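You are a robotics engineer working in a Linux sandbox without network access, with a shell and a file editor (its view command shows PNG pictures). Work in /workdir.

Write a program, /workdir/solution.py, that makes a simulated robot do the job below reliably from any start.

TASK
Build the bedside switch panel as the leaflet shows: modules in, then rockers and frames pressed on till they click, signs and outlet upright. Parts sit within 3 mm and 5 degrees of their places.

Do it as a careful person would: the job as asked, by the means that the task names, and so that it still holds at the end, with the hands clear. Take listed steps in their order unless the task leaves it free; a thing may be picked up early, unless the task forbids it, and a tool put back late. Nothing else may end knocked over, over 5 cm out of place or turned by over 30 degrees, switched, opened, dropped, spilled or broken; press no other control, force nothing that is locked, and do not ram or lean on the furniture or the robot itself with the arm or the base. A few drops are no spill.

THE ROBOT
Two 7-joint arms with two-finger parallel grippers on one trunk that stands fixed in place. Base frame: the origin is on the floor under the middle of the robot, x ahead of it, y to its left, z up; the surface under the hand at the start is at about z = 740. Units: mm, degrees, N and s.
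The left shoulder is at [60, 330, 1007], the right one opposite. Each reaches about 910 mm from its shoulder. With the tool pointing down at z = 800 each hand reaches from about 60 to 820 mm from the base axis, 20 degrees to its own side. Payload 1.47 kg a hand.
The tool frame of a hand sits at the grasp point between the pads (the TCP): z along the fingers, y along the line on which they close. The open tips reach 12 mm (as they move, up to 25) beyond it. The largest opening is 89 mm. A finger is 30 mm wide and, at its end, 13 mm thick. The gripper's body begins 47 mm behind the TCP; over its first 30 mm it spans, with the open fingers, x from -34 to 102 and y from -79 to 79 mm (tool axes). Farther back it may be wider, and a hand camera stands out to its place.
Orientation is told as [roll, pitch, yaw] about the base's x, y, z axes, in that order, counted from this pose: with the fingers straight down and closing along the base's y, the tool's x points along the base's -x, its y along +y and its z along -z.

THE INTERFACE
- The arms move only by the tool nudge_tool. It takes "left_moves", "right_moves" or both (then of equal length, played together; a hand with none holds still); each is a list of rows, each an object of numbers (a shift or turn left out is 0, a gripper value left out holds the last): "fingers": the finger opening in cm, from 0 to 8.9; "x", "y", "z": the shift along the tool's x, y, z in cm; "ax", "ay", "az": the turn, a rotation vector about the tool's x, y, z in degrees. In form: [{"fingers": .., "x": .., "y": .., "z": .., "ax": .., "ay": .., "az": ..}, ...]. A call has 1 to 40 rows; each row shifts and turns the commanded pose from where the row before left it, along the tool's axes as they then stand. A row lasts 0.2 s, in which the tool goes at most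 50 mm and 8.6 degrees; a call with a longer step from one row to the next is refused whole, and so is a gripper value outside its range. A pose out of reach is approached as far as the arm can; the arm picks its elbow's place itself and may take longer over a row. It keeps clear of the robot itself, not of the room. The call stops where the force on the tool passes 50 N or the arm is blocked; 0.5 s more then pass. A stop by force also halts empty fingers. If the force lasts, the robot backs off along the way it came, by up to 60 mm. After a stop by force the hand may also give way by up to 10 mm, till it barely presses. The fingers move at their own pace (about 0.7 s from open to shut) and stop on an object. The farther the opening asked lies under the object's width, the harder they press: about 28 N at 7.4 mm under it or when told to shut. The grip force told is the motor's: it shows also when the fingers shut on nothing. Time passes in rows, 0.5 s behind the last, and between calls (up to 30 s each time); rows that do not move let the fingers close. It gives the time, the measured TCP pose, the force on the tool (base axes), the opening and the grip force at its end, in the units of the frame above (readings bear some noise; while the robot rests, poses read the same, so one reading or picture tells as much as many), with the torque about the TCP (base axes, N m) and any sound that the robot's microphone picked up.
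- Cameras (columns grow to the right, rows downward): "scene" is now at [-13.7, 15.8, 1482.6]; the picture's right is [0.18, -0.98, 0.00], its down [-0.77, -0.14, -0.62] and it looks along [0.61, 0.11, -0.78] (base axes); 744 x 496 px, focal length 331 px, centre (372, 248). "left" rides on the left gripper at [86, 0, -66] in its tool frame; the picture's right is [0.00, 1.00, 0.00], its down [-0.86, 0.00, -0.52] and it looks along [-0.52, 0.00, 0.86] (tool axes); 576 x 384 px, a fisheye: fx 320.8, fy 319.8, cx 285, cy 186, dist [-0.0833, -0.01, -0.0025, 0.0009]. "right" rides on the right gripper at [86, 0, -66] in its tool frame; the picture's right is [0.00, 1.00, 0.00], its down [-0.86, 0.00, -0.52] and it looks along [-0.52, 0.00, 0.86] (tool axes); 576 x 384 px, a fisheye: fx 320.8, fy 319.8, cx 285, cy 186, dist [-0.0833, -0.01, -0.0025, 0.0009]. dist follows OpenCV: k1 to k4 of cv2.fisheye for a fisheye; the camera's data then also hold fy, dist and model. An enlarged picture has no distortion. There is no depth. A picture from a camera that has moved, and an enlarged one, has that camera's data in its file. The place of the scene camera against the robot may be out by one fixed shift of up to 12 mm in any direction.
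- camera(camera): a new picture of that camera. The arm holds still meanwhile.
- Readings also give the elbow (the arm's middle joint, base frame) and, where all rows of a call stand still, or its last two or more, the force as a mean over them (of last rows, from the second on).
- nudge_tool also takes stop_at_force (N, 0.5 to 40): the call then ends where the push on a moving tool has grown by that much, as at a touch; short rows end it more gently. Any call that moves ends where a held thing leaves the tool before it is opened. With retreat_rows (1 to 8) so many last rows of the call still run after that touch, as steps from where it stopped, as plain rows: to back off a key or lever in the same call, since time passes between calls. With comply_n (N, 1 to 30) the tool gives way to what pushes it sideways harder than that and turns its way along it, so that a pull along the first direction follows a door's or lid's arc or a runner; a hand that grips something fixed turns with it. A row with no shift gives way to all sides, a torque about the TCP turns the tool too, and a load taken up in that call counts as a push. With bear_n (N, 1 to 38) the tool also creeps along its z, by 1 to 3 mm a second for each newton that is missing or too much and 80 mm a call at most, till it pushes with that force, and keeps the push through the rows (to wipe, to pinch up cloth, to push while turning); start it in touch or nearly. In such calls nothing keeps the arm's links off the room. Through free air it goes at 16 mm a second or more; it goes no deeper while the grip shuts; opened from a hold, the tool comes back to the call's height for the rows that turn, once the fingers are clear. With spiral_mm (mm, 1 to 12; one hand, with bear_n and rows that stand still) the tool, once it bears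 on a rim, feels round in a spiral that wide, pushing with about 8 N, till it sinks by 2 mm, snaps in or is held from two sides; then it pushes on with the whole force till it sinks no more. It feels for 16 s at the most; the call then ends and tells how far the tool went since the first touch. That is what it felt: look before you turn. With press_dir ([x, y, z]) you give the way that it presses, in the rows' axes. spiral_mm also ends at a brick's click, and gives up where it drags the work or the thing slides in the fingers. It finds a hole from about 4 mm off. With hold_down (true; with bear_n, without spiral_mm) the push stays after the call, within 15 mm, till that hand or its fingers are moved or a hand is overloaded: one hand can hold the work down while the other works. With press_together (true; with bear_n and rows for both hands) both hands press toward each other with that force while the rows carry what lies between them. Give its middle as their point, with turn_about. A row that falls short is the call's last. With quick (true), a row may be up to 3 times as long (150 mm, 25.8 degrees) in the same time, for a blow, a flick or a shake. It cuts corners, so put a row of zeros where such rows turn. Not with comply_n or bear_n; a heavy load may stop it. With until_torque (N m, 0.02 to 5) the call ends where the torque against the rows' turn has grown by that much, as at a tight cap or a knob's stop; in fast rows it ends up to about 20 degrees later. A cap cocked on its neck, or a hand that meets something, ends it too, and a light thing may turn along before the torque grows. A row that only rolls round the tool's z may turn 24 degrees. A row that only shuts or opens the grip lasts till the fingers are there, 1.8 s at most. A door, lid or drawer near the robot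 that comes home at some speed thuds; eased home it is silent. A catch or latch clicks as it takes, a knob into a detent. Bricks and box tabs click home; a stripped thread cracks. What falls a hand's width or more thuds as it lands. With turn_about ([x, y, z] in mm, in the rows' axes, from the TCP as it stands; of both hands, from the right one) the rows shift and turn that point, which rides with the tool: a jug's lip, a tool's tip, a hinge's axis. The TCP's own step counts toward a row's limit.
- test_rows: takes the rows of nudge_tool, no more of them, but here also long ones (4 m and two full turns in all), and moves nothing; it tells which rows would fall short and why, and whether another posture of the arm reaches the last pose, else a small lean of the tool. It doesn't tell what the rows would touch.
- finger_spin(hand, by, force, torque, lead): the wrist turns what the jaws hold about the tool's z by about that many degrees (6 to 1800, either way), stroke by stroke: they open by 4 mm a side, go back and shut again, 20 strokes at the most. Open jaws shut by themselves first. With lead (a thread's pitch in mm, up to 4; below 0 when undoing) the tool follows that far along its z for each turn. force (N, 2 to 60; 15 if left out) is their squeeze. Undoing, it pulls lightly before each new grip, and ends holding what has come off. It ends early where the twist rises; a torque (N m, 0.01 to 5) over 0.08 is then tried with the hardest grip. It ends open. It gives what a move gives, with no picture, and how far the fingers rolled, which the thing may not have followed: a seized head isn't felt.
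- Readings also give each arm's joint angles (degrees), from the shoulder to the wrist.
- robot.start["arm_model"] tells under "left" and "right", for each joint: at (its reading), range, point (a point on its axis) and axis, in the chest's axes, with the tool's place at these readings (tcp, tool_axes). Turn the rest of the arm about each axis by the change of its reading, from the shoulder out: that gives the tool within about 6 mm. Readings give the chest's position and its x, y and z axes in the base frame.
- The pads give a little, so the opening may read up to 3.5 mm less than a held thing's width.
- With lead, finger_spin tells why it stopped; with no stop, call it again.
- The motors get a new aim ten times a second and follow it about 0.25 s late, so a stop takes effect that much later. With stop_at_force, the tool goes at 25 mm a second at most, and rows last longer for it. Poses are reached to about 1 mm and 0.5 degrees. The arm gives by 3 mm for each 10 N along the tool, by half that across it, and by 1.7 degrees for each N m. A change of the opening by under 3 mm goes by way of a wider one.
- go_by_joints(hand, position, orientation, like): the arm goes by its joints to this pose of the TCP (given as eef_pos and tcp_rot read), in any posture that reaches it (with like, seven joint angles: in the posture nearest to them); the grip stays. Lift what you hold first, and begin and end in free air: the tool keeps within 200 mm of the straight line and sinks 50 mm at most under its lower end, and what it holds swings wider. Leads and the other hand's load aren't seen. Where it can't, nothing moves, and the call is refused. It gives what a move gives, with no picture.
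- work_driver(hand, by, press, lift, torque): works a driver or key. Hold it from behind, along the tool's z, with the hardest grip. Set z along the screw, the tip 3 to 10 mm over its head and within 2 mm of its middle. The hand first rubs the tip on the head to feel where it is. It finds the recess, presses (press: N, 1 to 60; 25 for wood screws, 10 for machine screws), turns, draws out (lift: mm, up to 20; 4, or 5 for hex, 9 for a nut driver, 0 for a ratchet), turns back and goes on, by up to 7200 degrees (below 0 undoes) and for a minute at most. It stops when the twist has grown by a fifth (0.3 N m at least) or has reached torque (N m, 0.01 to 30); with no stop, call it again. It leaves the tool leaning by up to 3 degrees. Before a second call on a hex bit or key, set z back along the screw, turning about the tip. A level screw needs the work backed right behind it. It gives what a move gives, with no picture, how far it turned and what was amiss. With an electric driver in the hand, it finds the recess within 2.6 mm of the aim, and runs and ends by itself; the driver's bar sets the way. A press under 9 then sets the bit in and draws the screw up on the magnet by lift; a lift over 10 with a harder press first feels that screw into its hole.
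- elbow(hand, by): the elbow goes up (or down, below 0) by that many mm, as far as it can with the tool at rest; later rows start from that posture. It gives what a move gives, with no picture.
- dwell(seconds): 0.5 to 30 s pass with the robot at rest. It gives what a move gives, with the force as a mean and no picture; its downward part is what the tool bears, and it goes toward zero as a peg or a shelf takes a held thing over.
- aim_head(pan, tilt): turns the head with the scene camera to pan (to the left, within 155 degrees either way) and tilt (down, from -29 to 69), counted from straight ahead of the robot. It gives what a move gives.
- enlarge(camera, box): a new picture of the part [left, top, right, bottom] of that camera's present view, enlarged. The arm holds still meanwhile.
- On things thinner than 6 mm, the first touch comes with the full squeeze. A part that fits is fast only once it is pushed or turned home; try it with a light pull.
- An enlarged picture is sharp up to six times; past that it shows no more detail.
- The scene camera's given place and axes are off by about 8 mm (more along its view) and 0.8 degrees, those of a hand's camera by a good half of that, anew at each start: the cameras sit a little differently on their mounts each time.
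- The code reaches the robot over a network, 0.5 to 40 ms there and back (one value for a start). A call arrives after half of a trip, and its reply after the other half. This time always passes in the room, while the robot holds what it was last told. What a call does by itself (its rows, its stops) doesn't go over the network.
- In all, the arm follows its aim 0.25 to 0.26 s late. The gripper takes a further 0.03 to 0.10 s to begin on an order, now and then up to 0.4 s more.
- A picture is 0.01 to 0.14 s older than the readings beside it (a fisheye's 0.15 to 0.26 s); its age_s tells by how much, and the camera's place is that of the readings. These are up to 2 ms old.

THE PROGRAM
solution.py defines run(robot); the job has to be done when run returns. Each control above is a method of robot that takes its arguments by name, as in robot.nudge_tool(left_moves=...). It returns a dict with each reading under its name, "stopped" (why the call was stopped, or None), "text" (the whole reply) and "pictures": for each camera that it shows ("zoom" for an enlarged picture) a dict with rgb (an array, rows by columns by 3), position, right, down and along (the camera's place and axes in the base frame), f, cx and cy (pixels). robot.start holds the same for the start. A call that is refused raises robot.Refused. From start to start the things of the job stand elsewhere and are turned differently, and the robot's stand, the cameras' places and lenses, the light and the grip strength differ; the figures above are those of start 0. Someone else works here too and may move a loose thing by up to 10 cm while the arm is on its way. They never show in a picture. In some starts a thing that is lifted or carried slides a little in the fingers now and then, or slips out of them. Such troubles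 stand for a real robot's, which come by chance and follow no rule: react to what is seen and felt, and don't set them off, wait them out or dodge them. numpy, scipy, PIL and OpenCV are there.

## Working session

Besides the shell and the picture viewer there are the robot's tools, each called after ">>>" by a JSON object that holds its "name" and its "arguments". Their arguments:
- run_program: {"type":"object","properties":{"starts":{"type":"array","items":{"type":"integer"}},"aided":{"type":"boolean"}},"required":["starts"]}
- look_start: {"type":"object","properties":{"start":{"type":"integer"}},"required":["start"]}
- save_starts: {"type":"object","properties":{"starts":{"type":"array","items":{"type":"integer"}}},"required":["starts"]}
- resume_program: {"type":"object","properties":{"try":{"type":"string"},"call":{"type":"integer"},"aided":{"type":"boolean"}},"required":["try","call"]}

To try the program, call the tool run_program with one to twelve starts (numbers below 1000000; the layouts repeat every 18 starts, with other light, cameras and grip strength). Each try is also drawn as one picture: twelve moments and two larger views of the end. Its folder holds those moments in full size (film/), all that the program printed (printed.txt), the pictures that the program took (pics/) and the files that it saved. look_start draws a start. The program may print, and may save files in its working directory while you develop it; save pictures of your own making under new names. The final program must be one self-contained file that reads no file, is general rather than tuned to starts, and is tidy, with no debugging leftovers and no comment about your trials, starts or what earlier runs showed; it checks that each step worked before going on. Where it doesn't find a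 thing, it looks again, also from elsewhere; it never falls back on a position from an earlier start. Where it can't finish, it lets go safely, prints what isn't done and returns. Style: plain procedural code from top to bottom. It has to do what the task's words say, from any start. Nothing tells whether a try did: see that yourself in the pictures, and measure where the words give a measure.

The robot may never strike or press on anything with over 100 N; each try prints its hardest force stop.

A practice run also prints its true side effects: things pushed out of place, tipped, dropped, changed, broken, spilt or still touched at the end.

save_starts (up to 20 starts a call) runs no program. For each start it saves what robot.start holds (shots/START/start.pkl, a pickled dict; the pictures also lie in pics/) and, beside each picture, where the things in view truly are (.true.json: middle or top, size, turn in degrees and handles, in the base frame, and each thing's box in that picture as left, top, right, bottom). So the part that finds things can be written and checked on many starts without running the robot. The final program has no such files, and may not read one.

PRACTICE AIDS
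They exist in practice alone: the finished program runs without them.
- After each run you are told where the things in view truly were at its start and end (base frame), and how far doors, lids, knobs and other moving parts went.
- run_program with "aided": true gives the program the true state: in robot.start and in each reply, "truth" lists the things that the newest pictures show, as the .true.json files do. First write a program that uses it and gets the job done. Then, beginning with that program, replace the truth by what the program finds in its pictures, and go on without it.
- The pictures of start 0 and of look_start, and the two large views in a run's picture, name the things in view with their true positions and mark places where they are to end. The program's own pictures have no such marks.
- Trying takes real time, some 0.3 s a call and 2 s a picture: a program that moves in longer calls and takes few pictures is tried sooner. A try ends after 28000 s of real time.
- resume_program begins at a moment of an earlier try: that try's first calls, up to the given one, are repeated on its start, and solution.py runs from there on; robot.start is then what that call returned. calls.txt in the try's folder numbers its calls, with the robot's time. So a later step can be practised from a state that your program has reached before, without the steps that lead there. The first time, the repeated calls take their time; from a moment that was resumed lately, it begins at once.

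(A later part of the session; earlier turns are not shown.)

```bash
cd /workdir; ls; ls src dev runs | head -100; wc -l src/*.py; cat solution.py; cat dev/build.sh; cat dev/wrap.py
```

```text
dev
pics
runs
shots
solution.py
src
start0
dev:
__pycache__
base.py
build.sh
cal0.py
crops.py
dims.py
leaf.py
lib0.py
mont.py
mos.py
p.sh
r2.py
rect.py
sol.py
t1.py
t10.py
t11.py
t2.py
t3.py
t4.py
t5.py
t6.py
t7.py
t8.py
t9.py
tools.py
wrap.py

runs:
002_start1
003_start0
004_start0
006_start0
007_start0
008_start0
009_start0
010_start0
011_start18
011_start23
011_start30
012_start0
012_start1
012_start10
012_start11
012_start2
012_start3
012_start4
012_start5
012_start6
012_start7
012_start8
012_start9
013_start12
013_start13
013_start14
013_start15
013_start16
013_start17
014_start0

src:
01_head.py
02_models.py
03_vision.py
04_find.py
05_arms.py
06_look.py
07_plan.py
08_handle.py
09_job.py
   94 src/01_head.py
  106 src/02_models.py
  159 src/03_vision.py
  255 src/04_find.py
  127 src/05_arms.py
  209 src/06_look.py
  275 src/07_plan.py
  229 src/08_handle.py
  142 src/09_job.py
 1596 total
import sys
sys.path.insert(0,'/workdir/dev')
from wrap import run
cd /workdir; cat src/0*.py > dev/sol.py; wc -l dev/sol.py
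"""dev wrapper: logs what sol does"""
import sys,pickle,time,traceback,importlib.util,shutil,os
import numpy as np, cv2
cv2.setNumThreads(1)
np.set_printoptions(suppress=True,precision=1,linewidth=200)
def instrument(sol):
    S=sol; Z=S.Z; st=S.Record(job=None,n=0,calls=0,view=None,t0=time.time(),notes=[],cpu=time.process_time())
    log=open('log.txt','w',buffering=1); os.makedirs('v',exist_ok=True)
    def say(*a): print(f"{st.job.readings['time_s'] if st.job else 0:6.1f} c{st.calls}",*a,file=log)
    def note(*a): say('NOTE',*a); st.notes.append(' '.join(map(str,a)))
    def show(at): return 'None' if at is None else f"{at[:3,3].round(1)} y{S.bearing(at[:3,0]):.0f} u{(at[:3,2]*100).round().astype(int)}"
    def rel(at): return f"{at[:3,3].round(1)} r{S.turn_vector(at).round(1)}"
    def wrap(name,after=None,before=None):
        f=getattr(S,name)
        def g(*a,**k):
            b=before(*a,**k) if before else None
            t=time.process_time(); r=f(*a,**k); st.dt=time.process_time()-t; st.b=b
            if after: after(r,*a,**k)
            return r
        setattr(S,name,g)
    def a_call(r,job,control,**k):
        st.job=job; st.calls+=1
        ex=[l for l in r['text'].split('\n') if not l.startswith(('left_','right_','chest','time_s','head pan')) and 'joints allow' not in l and l.strip()] if control not in('enlarge','camera') else []
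        ex=[e.replace('the force on the tool changed by as much as was asked','TOUCH').split('; the commanded')[0] for e in ex]
        if ex:
            h=job.hand or 'left'; say('   ',control,ex,'F',job.readings[h+'_contact_force'],'op',job.readings[h+'_opening'])
            if any('limit' in e or 'reach' in e or 'blocked' in e or 'left the' in e or 'thud' in e for e in ex): note(ex[-1][:90])
    wrap('call',a_call)
    def snapshot(job): return {k:v for k,v in vars(job).items() if k not in('robot','readings')}
    def keep(view,job,**kw):
        st.n+=1; st.view=st.n
        im=np.nan_to_num(np.exp(view.image)-20).round().clip(0,255).astype(np.uint8)
        pickle.dump(dict(vars(view),image=cv2.imencode('.png',im)[1],job=snapshot(job),**kw),open(f'v/{st.n}.pkl','wb'))
    wrap('hand_view',lambda v,job,hand,spot,*a: keep(v,job,hand=hand,spot=spot,tool=S.tool(job,hand),by=sys._getframe(2).f_code.co_name))
    wrap('head_view',lambda v,job: (keep(v,job,by='head'),say('head view',st.n)))
    def a_locate(r,job,kinds,view,spot,reach,guesses=(),fallen=False):
        say('  locate v',st.view,kinds[0],len(kinds),'reach',reach,'->',getattr(r,'kind',''),show(getattr(r,'at',None)),f'q{r.quality:.2f} {st.dt:.1f}s')
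        pickle.dump((st.view,kinds,spot,reach,list(guesses),fallen,view.screens,view.white,r),open('v/locate.pkl','ab'))
    wrap('locate',a_locate)
    def a_stock(r,job,view,fallen):
        say('stock',len(job.loose),'missing',S.missing_kinds(job),f'{st.dt:.0f}s')
        if fallen or S.missing_kinds(job): note('stock v',st.view,'missing',S.missing_kinds(job))
    wrap('take_stock',a_stock)
    def a_plan(p,job,part,seat,*a):
        if p is None: note('no plan',part.kind,show(part.at),f'{st.dt:.1f}s'); return
        b=lambda at:f"roll{S.posture(p.hand,at)[1]:.0f} tilt{np.degrees(np.arcsin(at[2,0])):.0f}"
        say(' plan',part.kind,p.hand,f'w{p.width:.0f}/{p.opening:.0f}','slim'*bool(p.slim),b(p.grip),'->',b(p.end),'SEAT' if p.rest is None else show(p.rest),f'{st.dt:.1f}s')
    wrap('choose_plan',a_plan)
    wrap('inspect',lambda r,job,hand,part: say(' inspect',r,part.kind,show(part.at),'moved',(part.at-st.b[1])[:3,3].round(1)) or (not r and note('gone',part.kind,'v',st.view)) or (part.kind!=st.b[0] and note('kind',st.b[0],'is',part.kind)),lambda job,hand,part:(part.kind,part.at))
    wrap('within_reach',lambda r,*a: r or note('not within reach'))
    wrap('take',lambda r,job,part,plan: say(' take',r is not None,'off',(S.tool(job,plan.hand)-plan.grip)[:3,3].round(1),'op',S.opening_of(job,plan.hand)) or (r is None and note('take failed',part.kind)))
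    wrap('put_down',lambda r,job,part,seat,plan: say(' put down',part.kind,show(part.at)))
    wrap('lower',lambda r,job,hand,target,*a: say('   lower left',round(r,1),'xy',(S.tool(job,hand)-target)[:2,3].round(1)))
    def a_held(r,view,thing,guess):
        st.held=r; say('  held v',st.view,'None' if r is None else rel(S.inverse(guess)@r),f'q{getattr(view,"note",0):.2f}','in tool',None if r is None else (S.inverse(S.tool(st.job,st.job.hand))@r)[:3,3].round(1))
        if r is None or not S.alike(r,guess,5,8): note('held v',st.view,'None' if r is None else rel(S.inverse(guess)@r))
    wrap('sight_held',a_held)
    def a_seat(r,job,view,seat):
        say('  seat','None' if r is None else rel(S.inverse(st.b)@r),f'a{getattr(job,"note",0):.2f}','' if r is None or st.held is None else 'MISS '+rel(S.inverse(r)@st.held)); st.held=None
        if r is None: note('seat not seen v',st.view)
    wrap('sight_seat',a_seat,lambda job,view,seat: job.panel@seat.at)
    wrap('line_up',lambda r,job,hand,part,*a: r is None and note('line_up refused',part.kind))
    wrap('bear',lambda r,job,hand,force,**k: note('bear',force,'spiral'*bool(k)))
    wrap('press_home',lambda r,job,hand,part,seat,plan,place: say('  press',r,rel(S.inverse(place)@S.tool(job,hand)@plan.held)) or (not r and note('press failed',part.kind)))
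    wrap('sits_well',lambda r,job,hand,seat: say('  sits',r,rel(job.miss),f'a{job.note:.2f}') or (not r and note('not sitting',seat.kind,'v',st.view)))
    wrap('mark_dropped',lambda r,job,hand,part: note('DROP',part.kind,show(part.at)))
    wrap('make_room',None,lambda job,part: note('make room',part.kind))
    wrap('fill',lambda r,job,seat: say('== END',seat.kind,S.is_done(job,seat),f'real {time.time()-st.t0:.0f} cpu {time.process_time()-st.cpu:.0f}'),lambda job,seat: say('== FILL',seat.kind,seat.at[0,3].round(1)))
    wrap('get_bearings',lambda r,job: say('bearings',r,show(job.panel),'mat',rel(S.inverse(job.panel)@job.mat) if r else '',{h:rel(job.mount[h]) for h in job.mount},{h:(job.bias[h]@job.panel-job.panel)[:3,3].round(1) for h in job.bias}))
    return st,say
def run(robot):
    shutil.copy('/workdir/dev/sol.py','sol_used.py')
    spec=importlib.util.spec_from_file_location('sol','sol_used.py'); sol=importlib.util.module_from_spec(spec); spec.loader.exec_module(sol)
    st,say=instrument(sol)
    try: sol.run(robot)
    except Exception: say(traceback.format_exc()); print('CRASH',traceback.format_exc()[-500:])
    print(f'real {time.time()-st.t0:.0f} cpu {time.process_time()-st.cpu:.0f};','; '.join(st.notes)[:700])
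```

```bash
cd /workdir; cat src/01*.py src/02*.py
```

```text
"""Builds the bedside switch panel: modules in, then rockers, then frames pressed on.

The head camera finds the panel and the parts. The hand cameras, calibrated on the panel, measure
each part before it is gripped, in the fingers over its place, and again once it is in. A part
that leans, lies, is hemmed in or is out of one hand's reach is first put down on a free spot.

Units are mm, degrees, N and s; a pose is a 4 x 4 matrix. The axes of the panel and of each part
are: x to the right, y toward the upper edge, z out of the face.
"""
import itertools
import math
from types import SimpleNamespace as Record

import cv2
import numpy as np
from numpy.lib.stride_tricks import sliding_window_view
from scipy.optimize import least_squares
from scipy.spatial.transform import Rotation


# ---------------------------------------------------------------- geometry

X, Y, Z = np.eye(3)
CORNERS = np.array(list(itertools.product((0, 1), repeat=3)))


def turn(vector):
    return cv2.Rodrigues(np.radians(np.asarray(vector, float)))[0]


def turn_vector(axes):
    return Rotation.from_matrix(axes[:3, :3]).as_rotvec(degrees=True)


def pose(place=(0, 0, 0), axes=np.eye(3)):
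    result = np.eye(4)
    result[:3, :3], result[:3, 3] = axes[:3, :3], place
    return result


def inverse(at):
    return pose(-at[:3, :3].T @ at[:3, 3], at[:3, :3].T)


def moved(at, points):
    return points @ at[:3, :3].T + at[:3, 3]


def shifted(at, by):
    return pose(at[:3, 3] + by, at)


def length(vectors):
    return np.linalg.norm(vectors, axis=-1)


def wrapped(angle):
    return (angle + 180) % 360 - 180


def bearing(vector):
    return math.degrees(math.atan2(vector[1], vector[0]))


def angle_between(first, second):
    return math.degrees(math.atan2(length(np.cross(first, second)), np.dot(first, second)))


def block(width, depth, low, high, x=0.0, y=0.0):
    """A box along the axes, as its lowest and highest corner."""
    return np.array([[x - width / 2, y - depth / 2, low], [x + width / 2, y + depth / 2, high]])


def corners(blocks):
    return np.reshape(blocks, (-1, 2, 3))[:, CORNERS, [0, 1, 2]].reshape(-1, 3)


def edges(*blocks):
    """The edges of boxes or flat rectangles, each as its two ends."""
    pairs = [(a, b) for a in range(8) for b in range(a) if a ^ b in (1, 2, 4)]
    found = np.unique(np.concatenate([corners(one)[pairs] for one in blocks]), axis=0)
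    return found[length(found[:, 0] - found[:, 1]) > 0]


def hidden(points, eyes, blocks):
    """For each eye, which of the points lie behind one of the blocks."""
    rays = (np.asarray(eyes)[..., None, :] - points + 1e-6).astype(np.float32)
    result = np.zeros(rays.shape[:-1], bool)
    for low, high in blocks:
        first = (low + 0.02 - points).astype(np.float32) / rays
        second = (high - 0.02 - points).astype(np.float32) / rays
        enter, leave = np.minimum(first, second).max(-1), np.maximum(first, second).min(-1)
        result |= (enter < leave) & (leave > 0) & (enter < 1)
    return result


# ---------------------------------------------------------------- the things and the leaflet's plan

TABLE_TOP, MAT_TOP, PANEL_TOP = 740.0, 750.0, 778.0
BAYS = (-133.5, -44.5, 44.5, 133.5)


def shape(painted, lines, spacing=4.0):
    """A thing to look for: sample points along its lines and on the faces of its painted blocks."""
    points, ways, shares = [], [], []
    for start, end in lines:
        size = length(end - start)
        count = max(1, round(size / spacing))
        points += [start + (end - start) * (k + 0.5) / count for k in range(count)]
        ways += [(end - start) / size] * count
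        shares += [size / count] * count
    spots, facings, paints = [], [], []
    for paint, (low, high) in painted:
        for axis, side in itertools.product(range(3), (0, 1)) if paint else ():
            size = np.where(np.arange(3) == axis, 1, high - low)
            counts = np.ceil(size / (1.6 * spacing)).astype(int)
            if size.min() >= 1:
                grid = low + (np.indices(counts).reshape(3, -1).T + 0.5) / counts * size
                grid[:, axis] = (low, high)[side][axis]
                spots += list(grid)
                facings += [np.eye(3)[axis] * size.prod() / len(grid)] * len(grid)
                paints += [PAINTS.index(paint)] * len(grid)
    blocks = np.array([one for _, one in painted]).reshape(-1, 2, 3)
    return Record(blocks=blocks, corners=corners(blocks), points=np.array(points), ways=np.array(ways),
                  shares=np.array(shares), spots=np.reshape(spots, (-1, 3)),
                  facings=np.reshape(facings, (-1, 3)), paints=np.array(paints, int))


def part_shape(family, painted, lines, hull, grip, bars=()):
    """A part also has a hull, and handles: blocks of it, each with an axis along which fingers can close on it."""
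    result = shape(painted, lines)
    result.family, result.hull, result.handles = family, np.array(hull), [(grip, 1), (grip, 0), *bars]
    result.middle = np.array([0, 0, result.hull[:, 1, 2].max() / 2])
    return result


def switch_module(width):
    body, flange, toggle = block(width - 2.6, 41.4, 0, 22.2), block(width, 48.8, 22.2, 29.8), block(8, 13.5, 29.8, 34)
    return part_shape("module", [("grey", body), ("grey", flange), ("cream", toggle)],
                      edges(body, flange, toggle), [body, flange, toggle], flange)


def outlet_module():
    body, face = block(56.7, 41.4, 0, 22.3), block(59.9, 50, 22.3, 36)
    slots = [block(2.5, 8.5, 36, 36, 0, -2)] + [block(4.5, 7, 36, 36, x, 13) for x in (-7.5, 7.5)]
    slants = [[[side * 6 + gap, -10, 36], [side * 10 + gap, -17.5, 36]] for side in (-1, 1) for gap in (-1.3, 1.3)]
    holes = [("dark", one + [[0, 0, 0], [0, 0, 0.1]]) for one in slots]
    return part_shape("outlet", [("grey", body), ("white", face)] + holes,
                      np.concatenate([edges(body, face, *slots), slants]), [body, face], face)


def rocker(width, colour):
    plate, sign, dash = block(width, 50, 0, 7.9), block(width, 38, 7.8, 8, 0, 6), block(width / 2, 3, 7.8, 8, 0, -19.1)
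    border = [[[-width / 2, -13, 8], [width / 2, -13, 8]]]
    prints = edges(block(width / 2, 3, 8, 8, 0, -19.1), block(9, 15, 0, 0))
    return part_shape("rocker", [("white", plate), (colour, sign), ("dark", dash)],
                      np.concatenate([edges(plate), border, prints]), [plate], plate)


def cover_frame():
    bars = [block(85.8, 17.15, 0, 12, 0, y) for y in (-34.325, 34.325)]
    bars += [block(12.2, 51.5, 0, 12, x) for x in (-36.8, 36.8)]
    outside = block(85.8, 85.8, 0, 12)
    return part_shape("frame", [("white", bar) for bar in bars], edges(outside, block(61.4, 51.5, 0, 12)), bars, outside,
                      zip(bars, (1, 1, 0, 0)))


PAINTS = ("grey", "cream", "white", "dark", "red", "green", "blue", "orange", "yellow", "purple")
SHAPES = {
    "wide module": switch_module(29.2), "narrow module": switch_module(19.2), "outlet": outlet_module(),
    "red rocker": rocker(29.5, "red"), "green rocker": rocker(29.5, "green"), "blue rocker": rocker(29.5, "blue"),
    "orange rocker": rocker(29.5, "orange"), "yellow rocker": rocker(19.5, "yellow"),
    "purple rocker": rocker(19.5, "purple"), "frame": cover_frame()}

PANEL_BODY = block(398.7, 119.2, -28, 0)
RAILS = [block(72, 15.3, 0, 0, x, y) for x in BAYS for y in (-30.25, 30.25)]
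LABEL = block(90, 11, 0, 0, 0, -51.8)
PANEL = shape([(None, PANEL_BODY)], edges(*RAILS, LABEL, block(398.7, 119.2, 0, 0)))
MAT_BODY = block(778, 315.6, -10, 0)
MAT = shape([], edges(block(778, 315.6, 0, 0), block(768, 305.6, 0, 0)), 10)
LEAFLET_BODY, LEAFLET_LEAN = block(423, 302, -6, 0, 0, 151), 60
LEAFLET = shape([], edges(block(423, 302, 0, 0, 0, 151)), 8)
LEAFLET_FOOT = shape([], np.array([[[-211.5, 0, 0], [211.5, 0, 0]]] + [[[x, 0, 0], [x, 120, 0]] for x in (-211.5, 211.5)]))


def seat_for(kind, x, offset=0.0):
    """A part's place in the panel, the height from which it is guided, and how far off its middle it is
    gripped, so that the fingers pass the neighbour that is already in."""
    depth, rim = {"module": (-22, 0), "outlet": (-22, 0), "rocker": (8, 12), "frame": (0, 16)}[SHAPES[kind].family]
    return Record(kind=kind, at=pose((x, 0, depth)), guided=rim - depth, offset=offset)


WIDE_PLACES = [(bay + x, offset) for bay in BAYS[:2] for x, offset in ((-15.2, 0), (15.2, 4))]
NARROW_PLACES = [(BAYS[2], 0), (BAYS[2] - 20.3, -8), (BAYS[2] + 20.3, 8)]
LEAFLET_STEPS = [
    [seat_for("wide module", *place) for place in WIDE_PLACES],
    [seat_for("outlet", BAYS[3])] + [seat_for("narrow module", *place) for place in NARROW_PLACES],
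    [seat_for(colour + " rocker", *place) for colour, place in zip(("red", "green", "blue", "orange"), WIDE_PLACES)],
    [seat_for(colour + " rocker", *place) for colour, place in zip(("yellow", "yellow", "purple"), NARROW_PLACES)],
    [seat_for("frame", bay) for bay in BAYS]]
```

```bash
cd /workdir; cat src/03*.py src/04*.py
```

```text
# ---------------------------------------------------------------- pictures

DOWNWARD = np.diag([1.0, -1.0, -1.0])
MAP_SCALE = 1.5


def logarithm(rgb):
    return np.log(rgb.astype(np.float32) + 20)


def view_of(picture):
    """A picture with its pinhole camera. It is kept as logarithms, so that shade only adds a constant."""
    u, _, v = np.linalg.svd(np.array([picture["right"], picture["down"], picture["along"]]).T)
    return Record(image=logarithm(picture["rgb"]), eye=pose(picture["position"], u @ v), f=picture["f"],
                  centre=np.array([picture["cx"], picture["cy"]]) - 0.5, screens=[], white=np.zeros(3))


def project(view, points):
    local = (points - view.eye[:3, 3]) @ view.eye[:3, :3]
    return local[..., :2] / np.maximum(local[..., 2:], 1e-3) * view.f + view.centre


def rays(view, pixels):
    local = np.concatenate([(pixels - view.centre) / view.f, np.ones_like(pixels[..., :1])], -1)
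    return local @ view.eye[:3, :3].T


def on_level(view, pixels, level):
    ways = rays(view, np.asarray(pixels, float))
    return view.eye[:3, 3] + ways * (level - view.eye[2, 3]) / ways[..., 2:]


def lens(view):
    return np.array([[view.f, 0, view.centre[0]], [0, view.f, view.centre[1]], [0, 0, 1]])


def redrawn(view, axes, f, centre, size):
    """The view as another camera at the same place would see it; not a number where it shows nothing."""
    result = Record(**{**vars(view), "eye": pose(view.eye[:3, 3], axes), "f": f, "centre": np.asarray(centre, float)})
    warp = lens(result) @ axes.T @ view.eye[:3, :3] @ np.linalg.inv(lens(view))
    result.image = cv2.warpPerspective(view.image, warp, tuple(int(n) for n in size), borderValue=(np.nan,) * 3)
    return result


def from_above(view, middle, reach, scale=MAP_SCALE):
    """The view redrawn so that the level plane through the middle shows true to scale."""
    offset = (middle - view.eye[:3, 3]) @ DOWNWARD
    half = np.ceil(np.broadcast_to(reach, 2) * scale)
    fineness = view.f / length(offset) / scale
    if fineness > 1.5:
        view = Record(**{**vars(view), "image": cv2.GaussianBlur(view.image, (0, 0), 0.35 * fineness)})
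    return redrawn(view, DOWNWARD, scale * offset[2], half - scale * offset[:2], 2 * half + 1)


def stitched(whole, tiles):
    """One sharp view from enlarged tiles, each brought to the exposure of the whole picture."""
    f = tiles[0].f
    centres = np.array([tile.centre * f / tile.f for tile in tiles])
    centre = centres.max(0)
    size = centre - centres.min(0) + tiles[0].image.shape[1::-1]
    result = redrawn(whole, whole.eye[:3, :3], f, centre, size)
    for tile in tiles:
        image = redrawn(tile, whole.eye[:3, :3], f, centre, size).image
        own, wanted = (np.exp(one[::4, ::4, 1]) - 20 for one in (image, result.image))
        lit = (own > 40) & (own < 245) & (wanted > 0)
        gain = float(np.median(wanted[lit] / own[lit])) if lit.any() else 1.0
        np.copyto(result.image, logarithm((np.exp(image) - 20) * gain), where=np.isfinite(image))
    return result


def sample(image, pixels):
    pixels = pixels.astype(np.float32)
    return cv2.remap(image, pixels[..., 0], pixels[..., 1], cv2.INTER_LINEAR, borderValue=(np.nan,) * 3)


def in_sight(view, thing, at, points):
    """Which of a thing's points neither the thing itself nor one of the view's screens hides."""
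    eye = view.eye[:3, 3]
    clear = ~hidden(points, moved(inverse(at), eye), thing.blocks)
    for place, blocks in view.screens:
        clear &= ~hidden(moved(inverse(place) @ at, points), moved(inverse(place), eye), blocks)
    return clear


def match_edges(view, thing, at, radius):
    """Pairs a thing's edge points with the picture's nearest edges, at most a radius (mm) away.

    Gives the points, the normals of the planes through the camera and those edges, and weights."""
    clear = in_sight(view, thing, at, thing.points)
    points, ways, shares = thing.points[clear], thing.ways[clear], thing.shares[clear]
    if len(points) == 0:
        return points, points, shares
    pixels = project(view, moved(at, points))
    along = project(view, moved(at, points + ways)) - pixels
    scales = view.f / length(moved(at, points) - view.eye[:3, 3])
    along /= length(along)[:, None] + 1e-9
    across = along[:, ::-1] * [1, -1]
    spans = np.maximum(radius * scales, 2.0)
    steps = np.arange(-math.ceil(min(spans.max(), 40)) - 3, math.ceil(min(spans.max(), 40)) + 3.1, 0.5)
    lines = pixels[:, None] + steps[:, None] * across[:, None]
    strides = (along * np.maximum(0.4 * scales, 0.8)[:, None])[:, None]
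    profiles = np.mean([sample(view.image, lines + k * strides) for k in (-2, -1, 0, 1, 2)], axis=0)
    slope = np.gradient(np.exp(-0.5 * (np.arange(-5, 6) / 1.6) ** 2) / 4)[None]
    strengths = np.nan_to_num(length(cv2.filter2D(profiles, -1, slope))) * 2
    peaks = (strengths > np.roll(strengths, 1, 1)) & (strengths >= np.roll(strengths, -1, 1))
    peaks &= (np.abs(steps) <= spans[:, None]) & (strengths > 0.012)
    merits = peaks * np.sqrt(np.minimum(strengths, 0.25)) * np.exp(-(steps / spans[:, None]) ** 2)
    best, rows = merits.argmax(1), np.arange(len(points))
    before, peak, after = (strengths[rows, best + k] for k in (-1, 0, 1))
    offsets = steps[best] + 0.25 * (before - after) / np.minimum(before - 2 * peak + after, -1e-9)
    found = merits[rows, best] > 0
    spots = (pixels + offsets[:, None] * across)[found]
    normals = np.cross(rays(view, spots), rays(view, spots + along[found]))
    return points[found], normals / length(normals)[:, None], (shares * np.minimum(peak / 0.06, 1))[found]


def fit(thing, guess, views, radii, spread, anchor=np.eye(4), level=None):
    """Moves a thing from a guessed pose till its edges lie on those of the views.

    The spread tells how far it may shift and turn along the axes of the anchor, a pose in the thing's
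    frame. A level (height, spread) tells where its lowest corner rests."""
    base, state = guess @ anchor, np.zeros(6)
    spread = np.asarray(spread, float)
    at = guess
    for radius in radii:
        matches = [(view.eye[:3, 3], view.f, *match_edges(view, thing, at, radius)) for view in views]
        for _ in range(3):
            pivot = moved(at, anchor[:3, 3])
            rows, misses = [np.diag(1 / spread)], [state / spread]
            for eye, f, points, normals, weights in matches:
                places = moved(at, points)
                miss = ((places - eye) * normals).sum(1)
                noise = np.maximum(radius / 3, 0.6 * length(places - eye) / f)
                weights = np.sqrt(weights / 8 / (1 + (miss / noise) ** 2) ** 2) / noise
                rows.append(levers(base, places - pivot, normals) * weights[:, None])
                misses.append(miss * weights)
            if level:
                places = moved(at, thing.corners)
                lowest = places[places[:, 2] < places[:, 2].min() + 1.5].mean(0)
                rows.append(levers(base, (lowest - pivot)[None], Z[None]) / level[1])
                misses.append([(places[:, 2].min() - level[0]) / level[1]])
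            state -= np.linalg.lstsq(np.concatenate(rows), np.concatenate(misses), rcond=None)[0]
            at = base @ pose(state[:3], turn(state[3:])) @ inverse(anchor)
    return at


def levers(axes, arms, normals):
    """How fast points leave their planes as a thing shifts along the axes and turns about them."""
    return np.hstack([normals @ axes[:3, :3], np.radians(np.cross(arms, normals) @ axes[:3, :3])])


def agreement(view, thing, at, within):
    """The share of a thing's edges in sight that the picture shows at their place."""
    points, normals, weights = match_edges(view, thing, at, 1.5 * within)
    close = np.abs(((moved(at, points) - view.eye[:3, 3]) * normals).sum(1)) < within
    shown = np.isfinite(sample(view.image, project(view, moved(at, thing.points))[None])[0, :, 0])
    return weights[close].sum() / max(thing.shares[shown & in_sight(view, thing, at, thing.points)].sum(), 40)


# ---------------------------------------------------------------- finding things in pictures

EDGE_WAYS = 8
COLOURS = {"red": (5, 1.0), "orange": (36, 1.2), "yellow": (54, 1.4), "green": (132, 0.68), "blue": (208, 0.95),
           "purple": (276, 0.6)}


def ramp(values, zero, one):
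    return np.clip((values - zero) / (one - zero), 0, 1)


def paint_maps(view):
    """For each paint, how much each pixel looks like it, from 0 to 1."""
    image = np.nan_to_num(view.image - view.white.astype(np.float32))
    red, green, blue = np.moveaxis(cv2.GaussianBlur(image, (0, 0), 0.8), 2, 0)
    warmth, tint = red - blue, green - (red + blue) / 2
    hue, depth = np.degrees(np.arctan2(1.732 * (green - blue), 2 * red - green - blue)), np.hypot(0.866 * warmth, tint)
    above_ground = green - cv2.blur(green, (31, 31))
    plain = ramp(np.abs(tint), 0.11, 0.05)
    maps = {"grey": plain * ramp(warmth, -0.14, -0.07) * ramp(warmth, 0.12, 0.05),
            "white": plain * ramp(np.abs(warmth), 0.17, 0.08) * ramp(above_ground, -0.5, 0),
            "cream": ramp(above_ground, 0.05, 0.2) * ramp(depth, 0.35, 0.2), "dark": ramp(above_ground, -0.1, -0.4)}
    for paint, (own_hue, own_depth) in COLOURS.items():
        tolerance = (14, 7) if own_hue < 60 else (35, 20)
        maps[paint] = ramp(depth / own_depth, 0.35, 0.6) * ramp(np.abs(wrapped(hue - own_hue)), *tolerance)
    return maps


def evidence(view):
    """Layers that tell for each pixel how much it speaks for an edge of each way, and for each paint."""
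    image = cv2.GaussianBlur(view.image, (0, 0), 0.6)
    known = cv2.erode(np.isfinite(image[..., 0]).astype(np.uint8), np.ones((3, 3)))
    for place, blocks in view.screens:
        known[silhouette(view, place, blocks)] = 0
    dx, dy = (np.nan_to_num(cv2.Sobel(image, -1, k, 1 - k)) / 8 for k in (1, 0))
    crests = cv2.Canny(*(np.int16(d * 4000) for d in (dx, dy)), 20, 40, L2gradient=True) > 0
    xx, yy, xy = (dx * dx).sum(2), (dy * dy).sum(2), (dx * dy).sum(2)
    way = np.arctan2(2 * xy, xx - yy) / (2 * np.pi) * EDGE_WAYS + EDGE_WAYS / 2
    strength = crests * ramp(np.sqrt(xx + yy), 0.008, 0.05)
    lines = [strength * ramp(np.abs((way - k + EDGE_WAYS / 2) % EDGE_WAYS - EDGE_WAYS / 2), 1.4, 0.7)
             for k in range(EDGE_WAYS)]
    clutter = np.minimum(cv2.GaussianBlur(strength, (0, 0), 1.0) * 2.5, 1)
    maps = paint_maps(view)
    paints = [2 * maps[paint] - 1 - clutter * (paint in ("grey", "white")) for paint in PAINTS]
    sharp, soft = ([np.minimum(cv2.GaussianBlur(line, (0, 0), blur) * 2.6 * blur, 1) - 0.4 for line in lines]
                   for blur in (1.1, 2.2))
    sharp, soft = (np.array(layers + paints, np.float32) * known for layers in (sharp, soft))
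    return Record(view=view, sharp=sharp, soft=np.ascontiguousarray(soft[:, ::2, ::2]), known=known)


def silhouette(view, at, blocks):
    mask = np.zeros(view.image.shape[:2], np.uint8)
    for one in blocks:
        outline = np.clip(project(view, moved(at, corners(one))), -1e4, 1e4)
        cv2.fillConvexPoly(mask, cv2.convexHull(np.round(outline * 8).astype(np.int32)), 1, shift=3)
    return mask > 0


def probes(view, thing, poses):
    """For each pose: the pixel, the evidence layer and the weight of each of a thing's sample points."""
    axes, places = poses[:, :3, :3], poses[:, None, :3, 3]
    eyes = (view.eye[:3, 3] - places) @ axes
    points = np.concatenate([thing.points, thing.spots])
    pixels = project(view, points @ axes.transpose(0, 2, 1) + places)
    along = project(view, (thing.points + thing.ways) @ axes.transpose(0, 2, 1) + places) - pixels[:, :len(thing.points)]
    ways = np.round(np.arctan2(along[..., 1], along[..., 0]) / np.pi * EDGE_WAYS).astype(int) % EDGE_WAYS
    layers = np.hstack([ways, np.tile(thing.paints + EDGE_WAYS, (len(poses), 1))])
    sights = eyes / length(eyes)[..., None]
    weights = np.hstack([thing.shares * np.sqrt(1 - (sights[:, 0] @ thing.ways.T) ** 2),
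                         0.06 * np.abs(sights[:, 0] @ thing.facings.T)])
    return pixels, layers, weights * ~hidden(points, eyes[:, 0], thing.blocks)


def worth(maps, thing, at):
    """How much the picture speaks for a thing at a pose, and which share that is of the most it could."""
    (pixels,), (layers,), (weights,) = probes(maps.view, thing, at[None])
    columns, rows = np.clip(np.round(pixels).astype(int), 0, np.array(maps.known.shape[::-1]) - 1).T
    total = weights @ maps.sharp[layers, rows, columns]
    most = weights * np.where(layers < EDGE_WAYS, 0.6, 1)
    return total, total / max(most @ maps.known[rows, columns], 0.4 * most.sum())


def sweep(maps, thing, poses, reach):
    """Slides each pose about within reach and gives them at their best places, the best first."""
    steps = round(reach * MAP_SCALE / 2)
    windows = sliding_window_view(maps.soft, (2 * steps + 1,) * 2, (1, 2))
    results = []
    for at, pixels, layers, weights in zip(poses, *probes(maps.view, thing, np.array(poses))):
        columns, rows = np.round(pixels / 2).astype(int).T - steps
        use = (weights > 0) & (rows >= 0) & (columns >= 0) & (rows < windows.shape[1]) & (columns < windows.shape[2])
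        totals = np.tensordot(weights[use].astype(np.float32), windows[layers[use], rows[use], columns[use]], 1)
        row, column = np.unravel_index(totals.argmax(), totals.shape)
        results.append((totals.max(), shifted(at, np.array([column - steps, steps - row, 0]) * 2 / MAP_SCALE)))
    return sorted(results, key=lambda result: -result[0])


def rough_panel(view):
    """Where the panel is in a view: a red plate but for its bays and its label."""
    scale = 0.25
    above = from_above(view, np.array([520, 60, PANEL_TOP]), (520, 720), 4 * scale)
    redness = ramp(np.nan_to_num(above.image[..., 0] - above.image[..., 1]), 0.25, 0.5)
    redness = cv2.resize(redness, None, fx=0.25, fy=0.25, interpolation=cv2.INTER_AREA)
    layers = [(PANEL_BODY, 1), (LABEL, -3)] + [(block(60, 76, 0, 0, x), -1.2) for x in BAYS]
    best = []
    for yaw in range(0, 360, 4):
        pattern = np.zeros((111, 111), np.float32)
        for one, value in layers:
            outline = (corners(one) @ turn(Z * yaw).T @ DOWNWARD)[:, :2] * scale + 55
            cv2.fillConvexPoly(pattern, cv2.convexHull(np.round(outline * 8).astype(np.int32)), value, shift=3)
        _, score, _, spot = cv2.minMaxLoc(cv2.matchTemplate(redness, pattern, cv2.TM_CCORR))
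        best.append((score, yaw, spot))
    score, yaw, spot = max(best)
    return pose(on_level(above, (np.array(spot) + 55.375) * 4, PANEL_TOP), turn(Z * yaw)), score


def find_leaflet(view, mat):
    """The leaflet leans back behind the mat. Gives its pose and how well its outline agrees."""
    guess = mat @ pose((0, 240, -8))
    maps = evidence(from_above(view, guess[:3, 3], (330, 400)))
    poses = [guess @ pose(axes=turn(Z * yaw) @ turn(X * LEAFLET_LEAN)) for yaw in range(-20, 21)]
    found = []
    for _, at in sweep(maps, LEAFLET_FOOT, poses, 100)[:5]:
        for _ in range(2):
            at = fit(LEAFLET, at, [view], (12, 8, 5, 3, 2), (12, 12, 1, 0.5, 0.2, 2), pose(axes=turn(X * -LEAFLET_LEAN)))
        found.append((agreement(view, LEAFLET, at, 2.5), at))
    return max(found, key=lambda one: one[0])[::-1]


def inside(at, body, points, margin=0.0):
    """Which points lie over a level block that is grown by a margin."""
    local = moved(inverse(at), points)[..., :2]
    return ((local > body[0, :2] - margin) & (local < body[1, :2] + margin)).all(-1)


def ground(job, points, margin=0.0):
    return np.select([inside(job.panel, PANEL_BODY, points, margin), inside(job.mat, MAT_BODY, points, margin)],
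                     [PANEL_TOP, MAT_TOP], TABLE_TOP)


def lowest(thing, at):
    return moved(at, thing.corners)[:, 2].min()


def lean(at):
    """How far a thing is from lying square on one of its sides."""
    return math.degrees(math.acos(min(np.abs(at[2, :3]).max(), 1)))


def attitudes(thing, fallen):
    """The ways in which a part may rest: upright, leaning, on a side and, after a fall, any way up."""
    leans = [Y * angle for angle in (-38, -19, 19, 38)] + [X * angle for angle in (-17, 17)]
    tips = {"module": [Z * 0, Y * 87, Y * 72] + leans[1:3] + leans[4:], "outlet": [Z * 0] + leans[1:3] + leans[4:],
            "rocker": [Z * 0, Y * 180, Y * 90, Y * -90] + leans,
            "frame": [Z * 0, X * 10, X * -10, Y * 10, Y * -10]}[thing.family]
    if fallen and thing.family != "frame":
        tips += [Y * 90, Y * -90, X * 90, X * -90, Y * 165, Y * -165, Y * 50, Y * -50, X * 45, X * -45]
    return [turn(Z * yaw) @ turn(tip) for tip in tips
            for yaw in range(0, 180 if thing.family == "frame" or thing.family == "module" and length(tip) < 20 else 360,
                             6 if thing.family == "frame" else 10)]


def strangeness(job, thing, at, level):
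    """A toll on poses in which a part would float, lean on nothing or reach into what it rests on."""
    points = moved(at, np.concatenate([thing.points, thing.corners]))
    middle = moved(at, thing.middle)
    sunk = max((ground(job, points, -3) - points[:, 2]).max() - 2.5, 0)
    floats = ground(job, middle, 4) < level
    free = np.ptp(ground(job, points, 6)) == 0 and level > TABLE_TOP
    return min(0.04 * sunk + 0.3 * floats + ramp(lean(at), 4, 8) * (0.25 if free else 0.04), 0.8)


def locate(job, kinds, view, spot, reach, guesses=(), fallen=False):
    """The part of one of these kinds that best explains the view about a spot."""
    sharp = view.f / length(spot - view.eye[:3, 3]) > 2.5
    maps = evidence(from_above(view, spot, reach + 95))
    radii = (3, 2, 1.2, 0.8) if sharp else (3, 2, 1.5)
    best = Record(worth=-math.inf, quality=0)
    for kind in kinds:
        thing = SHAPES[kind]
        poses = [pose(spot - axes @ thing.middle, axes) for axes in attitudes(thing, fallen)]
        starts = list(guesses)
        for _, at in sweep(maps, thing, poses, reach):
            if len(starts) < 6 and all(length(turn_vector(at.T @ other)) > 22 for other in starts):
                starts.append(at)
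        for start in starts:
            middle, eye = moved(start, thing.middle), view.eye[:3, 3]
            for level in np.unique(ground(job, middle + 35 * (2 * CORNERS - 1))):
                at = shifted(start, (middle - eye) * (level - lowest(thing, start)) / (middle[2] - eye[2]))
                tip = 10 if sharp or lean(at) > 5 or level == TABLE_TOP else 2
                at = fit(thing, at, [view], radii, (8, 8, 8, tip, tip, 10), pose(thing.middle, at[:3, :3].T),
                         (level, 2.0 if sharp else 0.3))
                total, quality = worth(maps, thing, at)
                total -= abs(total) * strangeness(job, thing, at, level)
                if total > best.worth:
                    best = Record(kind=kind, at=at, worth=total, quality=quality)
    return best


def blobs(mask, core, ring=None):
    """How well a round patch about each pixel is filled, less how well a ring around it is (radii in mm)."""
    distance = np.hypot(*np.mgrid[-60:61:2, -60:61:2])
    kernel = np.zeros_like(distance)
    for radii, sign in ((core, 1), (ring, -1)):
        if radii:
            patch = (distance >= radii[0]) & (distance <= radii[1])
            kernel += sign * patch / patch.sum()
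    return cv2.filter2D(mask, -1, kernel)


def survey(job, view, missing, fallen=False):
    """Looks for parts of the missing kinds on the table; the view's screens cover all that is known."""
    middle = job.mat[:3, 3] + Z * 10
    above = from_above(view, middle, (330, 590))
    maps = paint_maps(above)
    bright = ramp(np.nan_to_num(above.image[..., 1] - view.white[1], nan=-1), 0.06, 0.17)
    maps["white"] *= bright
    maps["grey"] *= (1 - bright) * ramp(np.nan_to_num(above.image[..., 1] - view.white[1], nan=-2), -1, -0.6)
    crests = cv2.Canny(np.uint8(np.nan_to_num(above.image - 3).clip(0, 2.55) * 100), 20, 50)
    busy = ramp(cv2.blur(crests / np.float32(255), (67, 67)) * MAP_SCALE, 0.03, 0.06)
    small = redrawn(above, DOWNWARD, above.f / 3, (above.centre - 1) / 3, np.array(bright.shape[::-1]) // 3)
    maps = {paint: cv2.resize(one * busy, small.image.shape[1::-1], interpolation=cv2.INTER_AREA) for paint, one in maps.items()}
    rounds = [(["frame"], "white", (33, 43), (0, 22)), (["outlet"], "white", (0, 24), (48, 56))]
    rounds += [([paint + " rocker"], paint, (0, 10), (32, 40)) for paint in COLOURS]
    rounds += [(["wide module", "narrow module"], "grey", (0, 14), (40, 48))]
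    rounds += [([paint + " rocker" for paint in COLOURS], "white", (0, 9), (32, 40))]
    missing, found = list(missing), []
    free = ~silhouette(small, job.leaflet, [LEAFLET_BODY])
    for kinds, paint, core, ring in rounds:
        tried = np.zeros(free.shape, np.uint8)
        failures = 0
        while failures < 4 and set(kinds) & set(missing):
            for place, blocks in view.screens:
                free &= ~silhouette(small, place, blocks)
            DBG[paint] = maps[paint] * free
            promise = blobs(maps[paint] * free, core, ring) * free * (tried == 0)
            _, top, _, pixel = cv2.minMaxLoc(promise)
            if top < 0.1:
                break
            spot = on_level(small, pixel, middle[2])
            part = locate(job, [kind for kind in kinds if kind in missing or "module" in kind], view, spot, 20, (), fallen)
            cv2.circle(tried, pixel, 9, 1, -1)
            TRACE.append((kinds, spot, top, part))
            if part.quality < 0.4 or part.kind not in missing:
                failures += 1
                continue
            missing.remove(part.kind)
            found.append(part)
            view.screens.append((part.at, SHAPES[part.kind].hull))
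    return found


TRACE = []
DBG = {}
```

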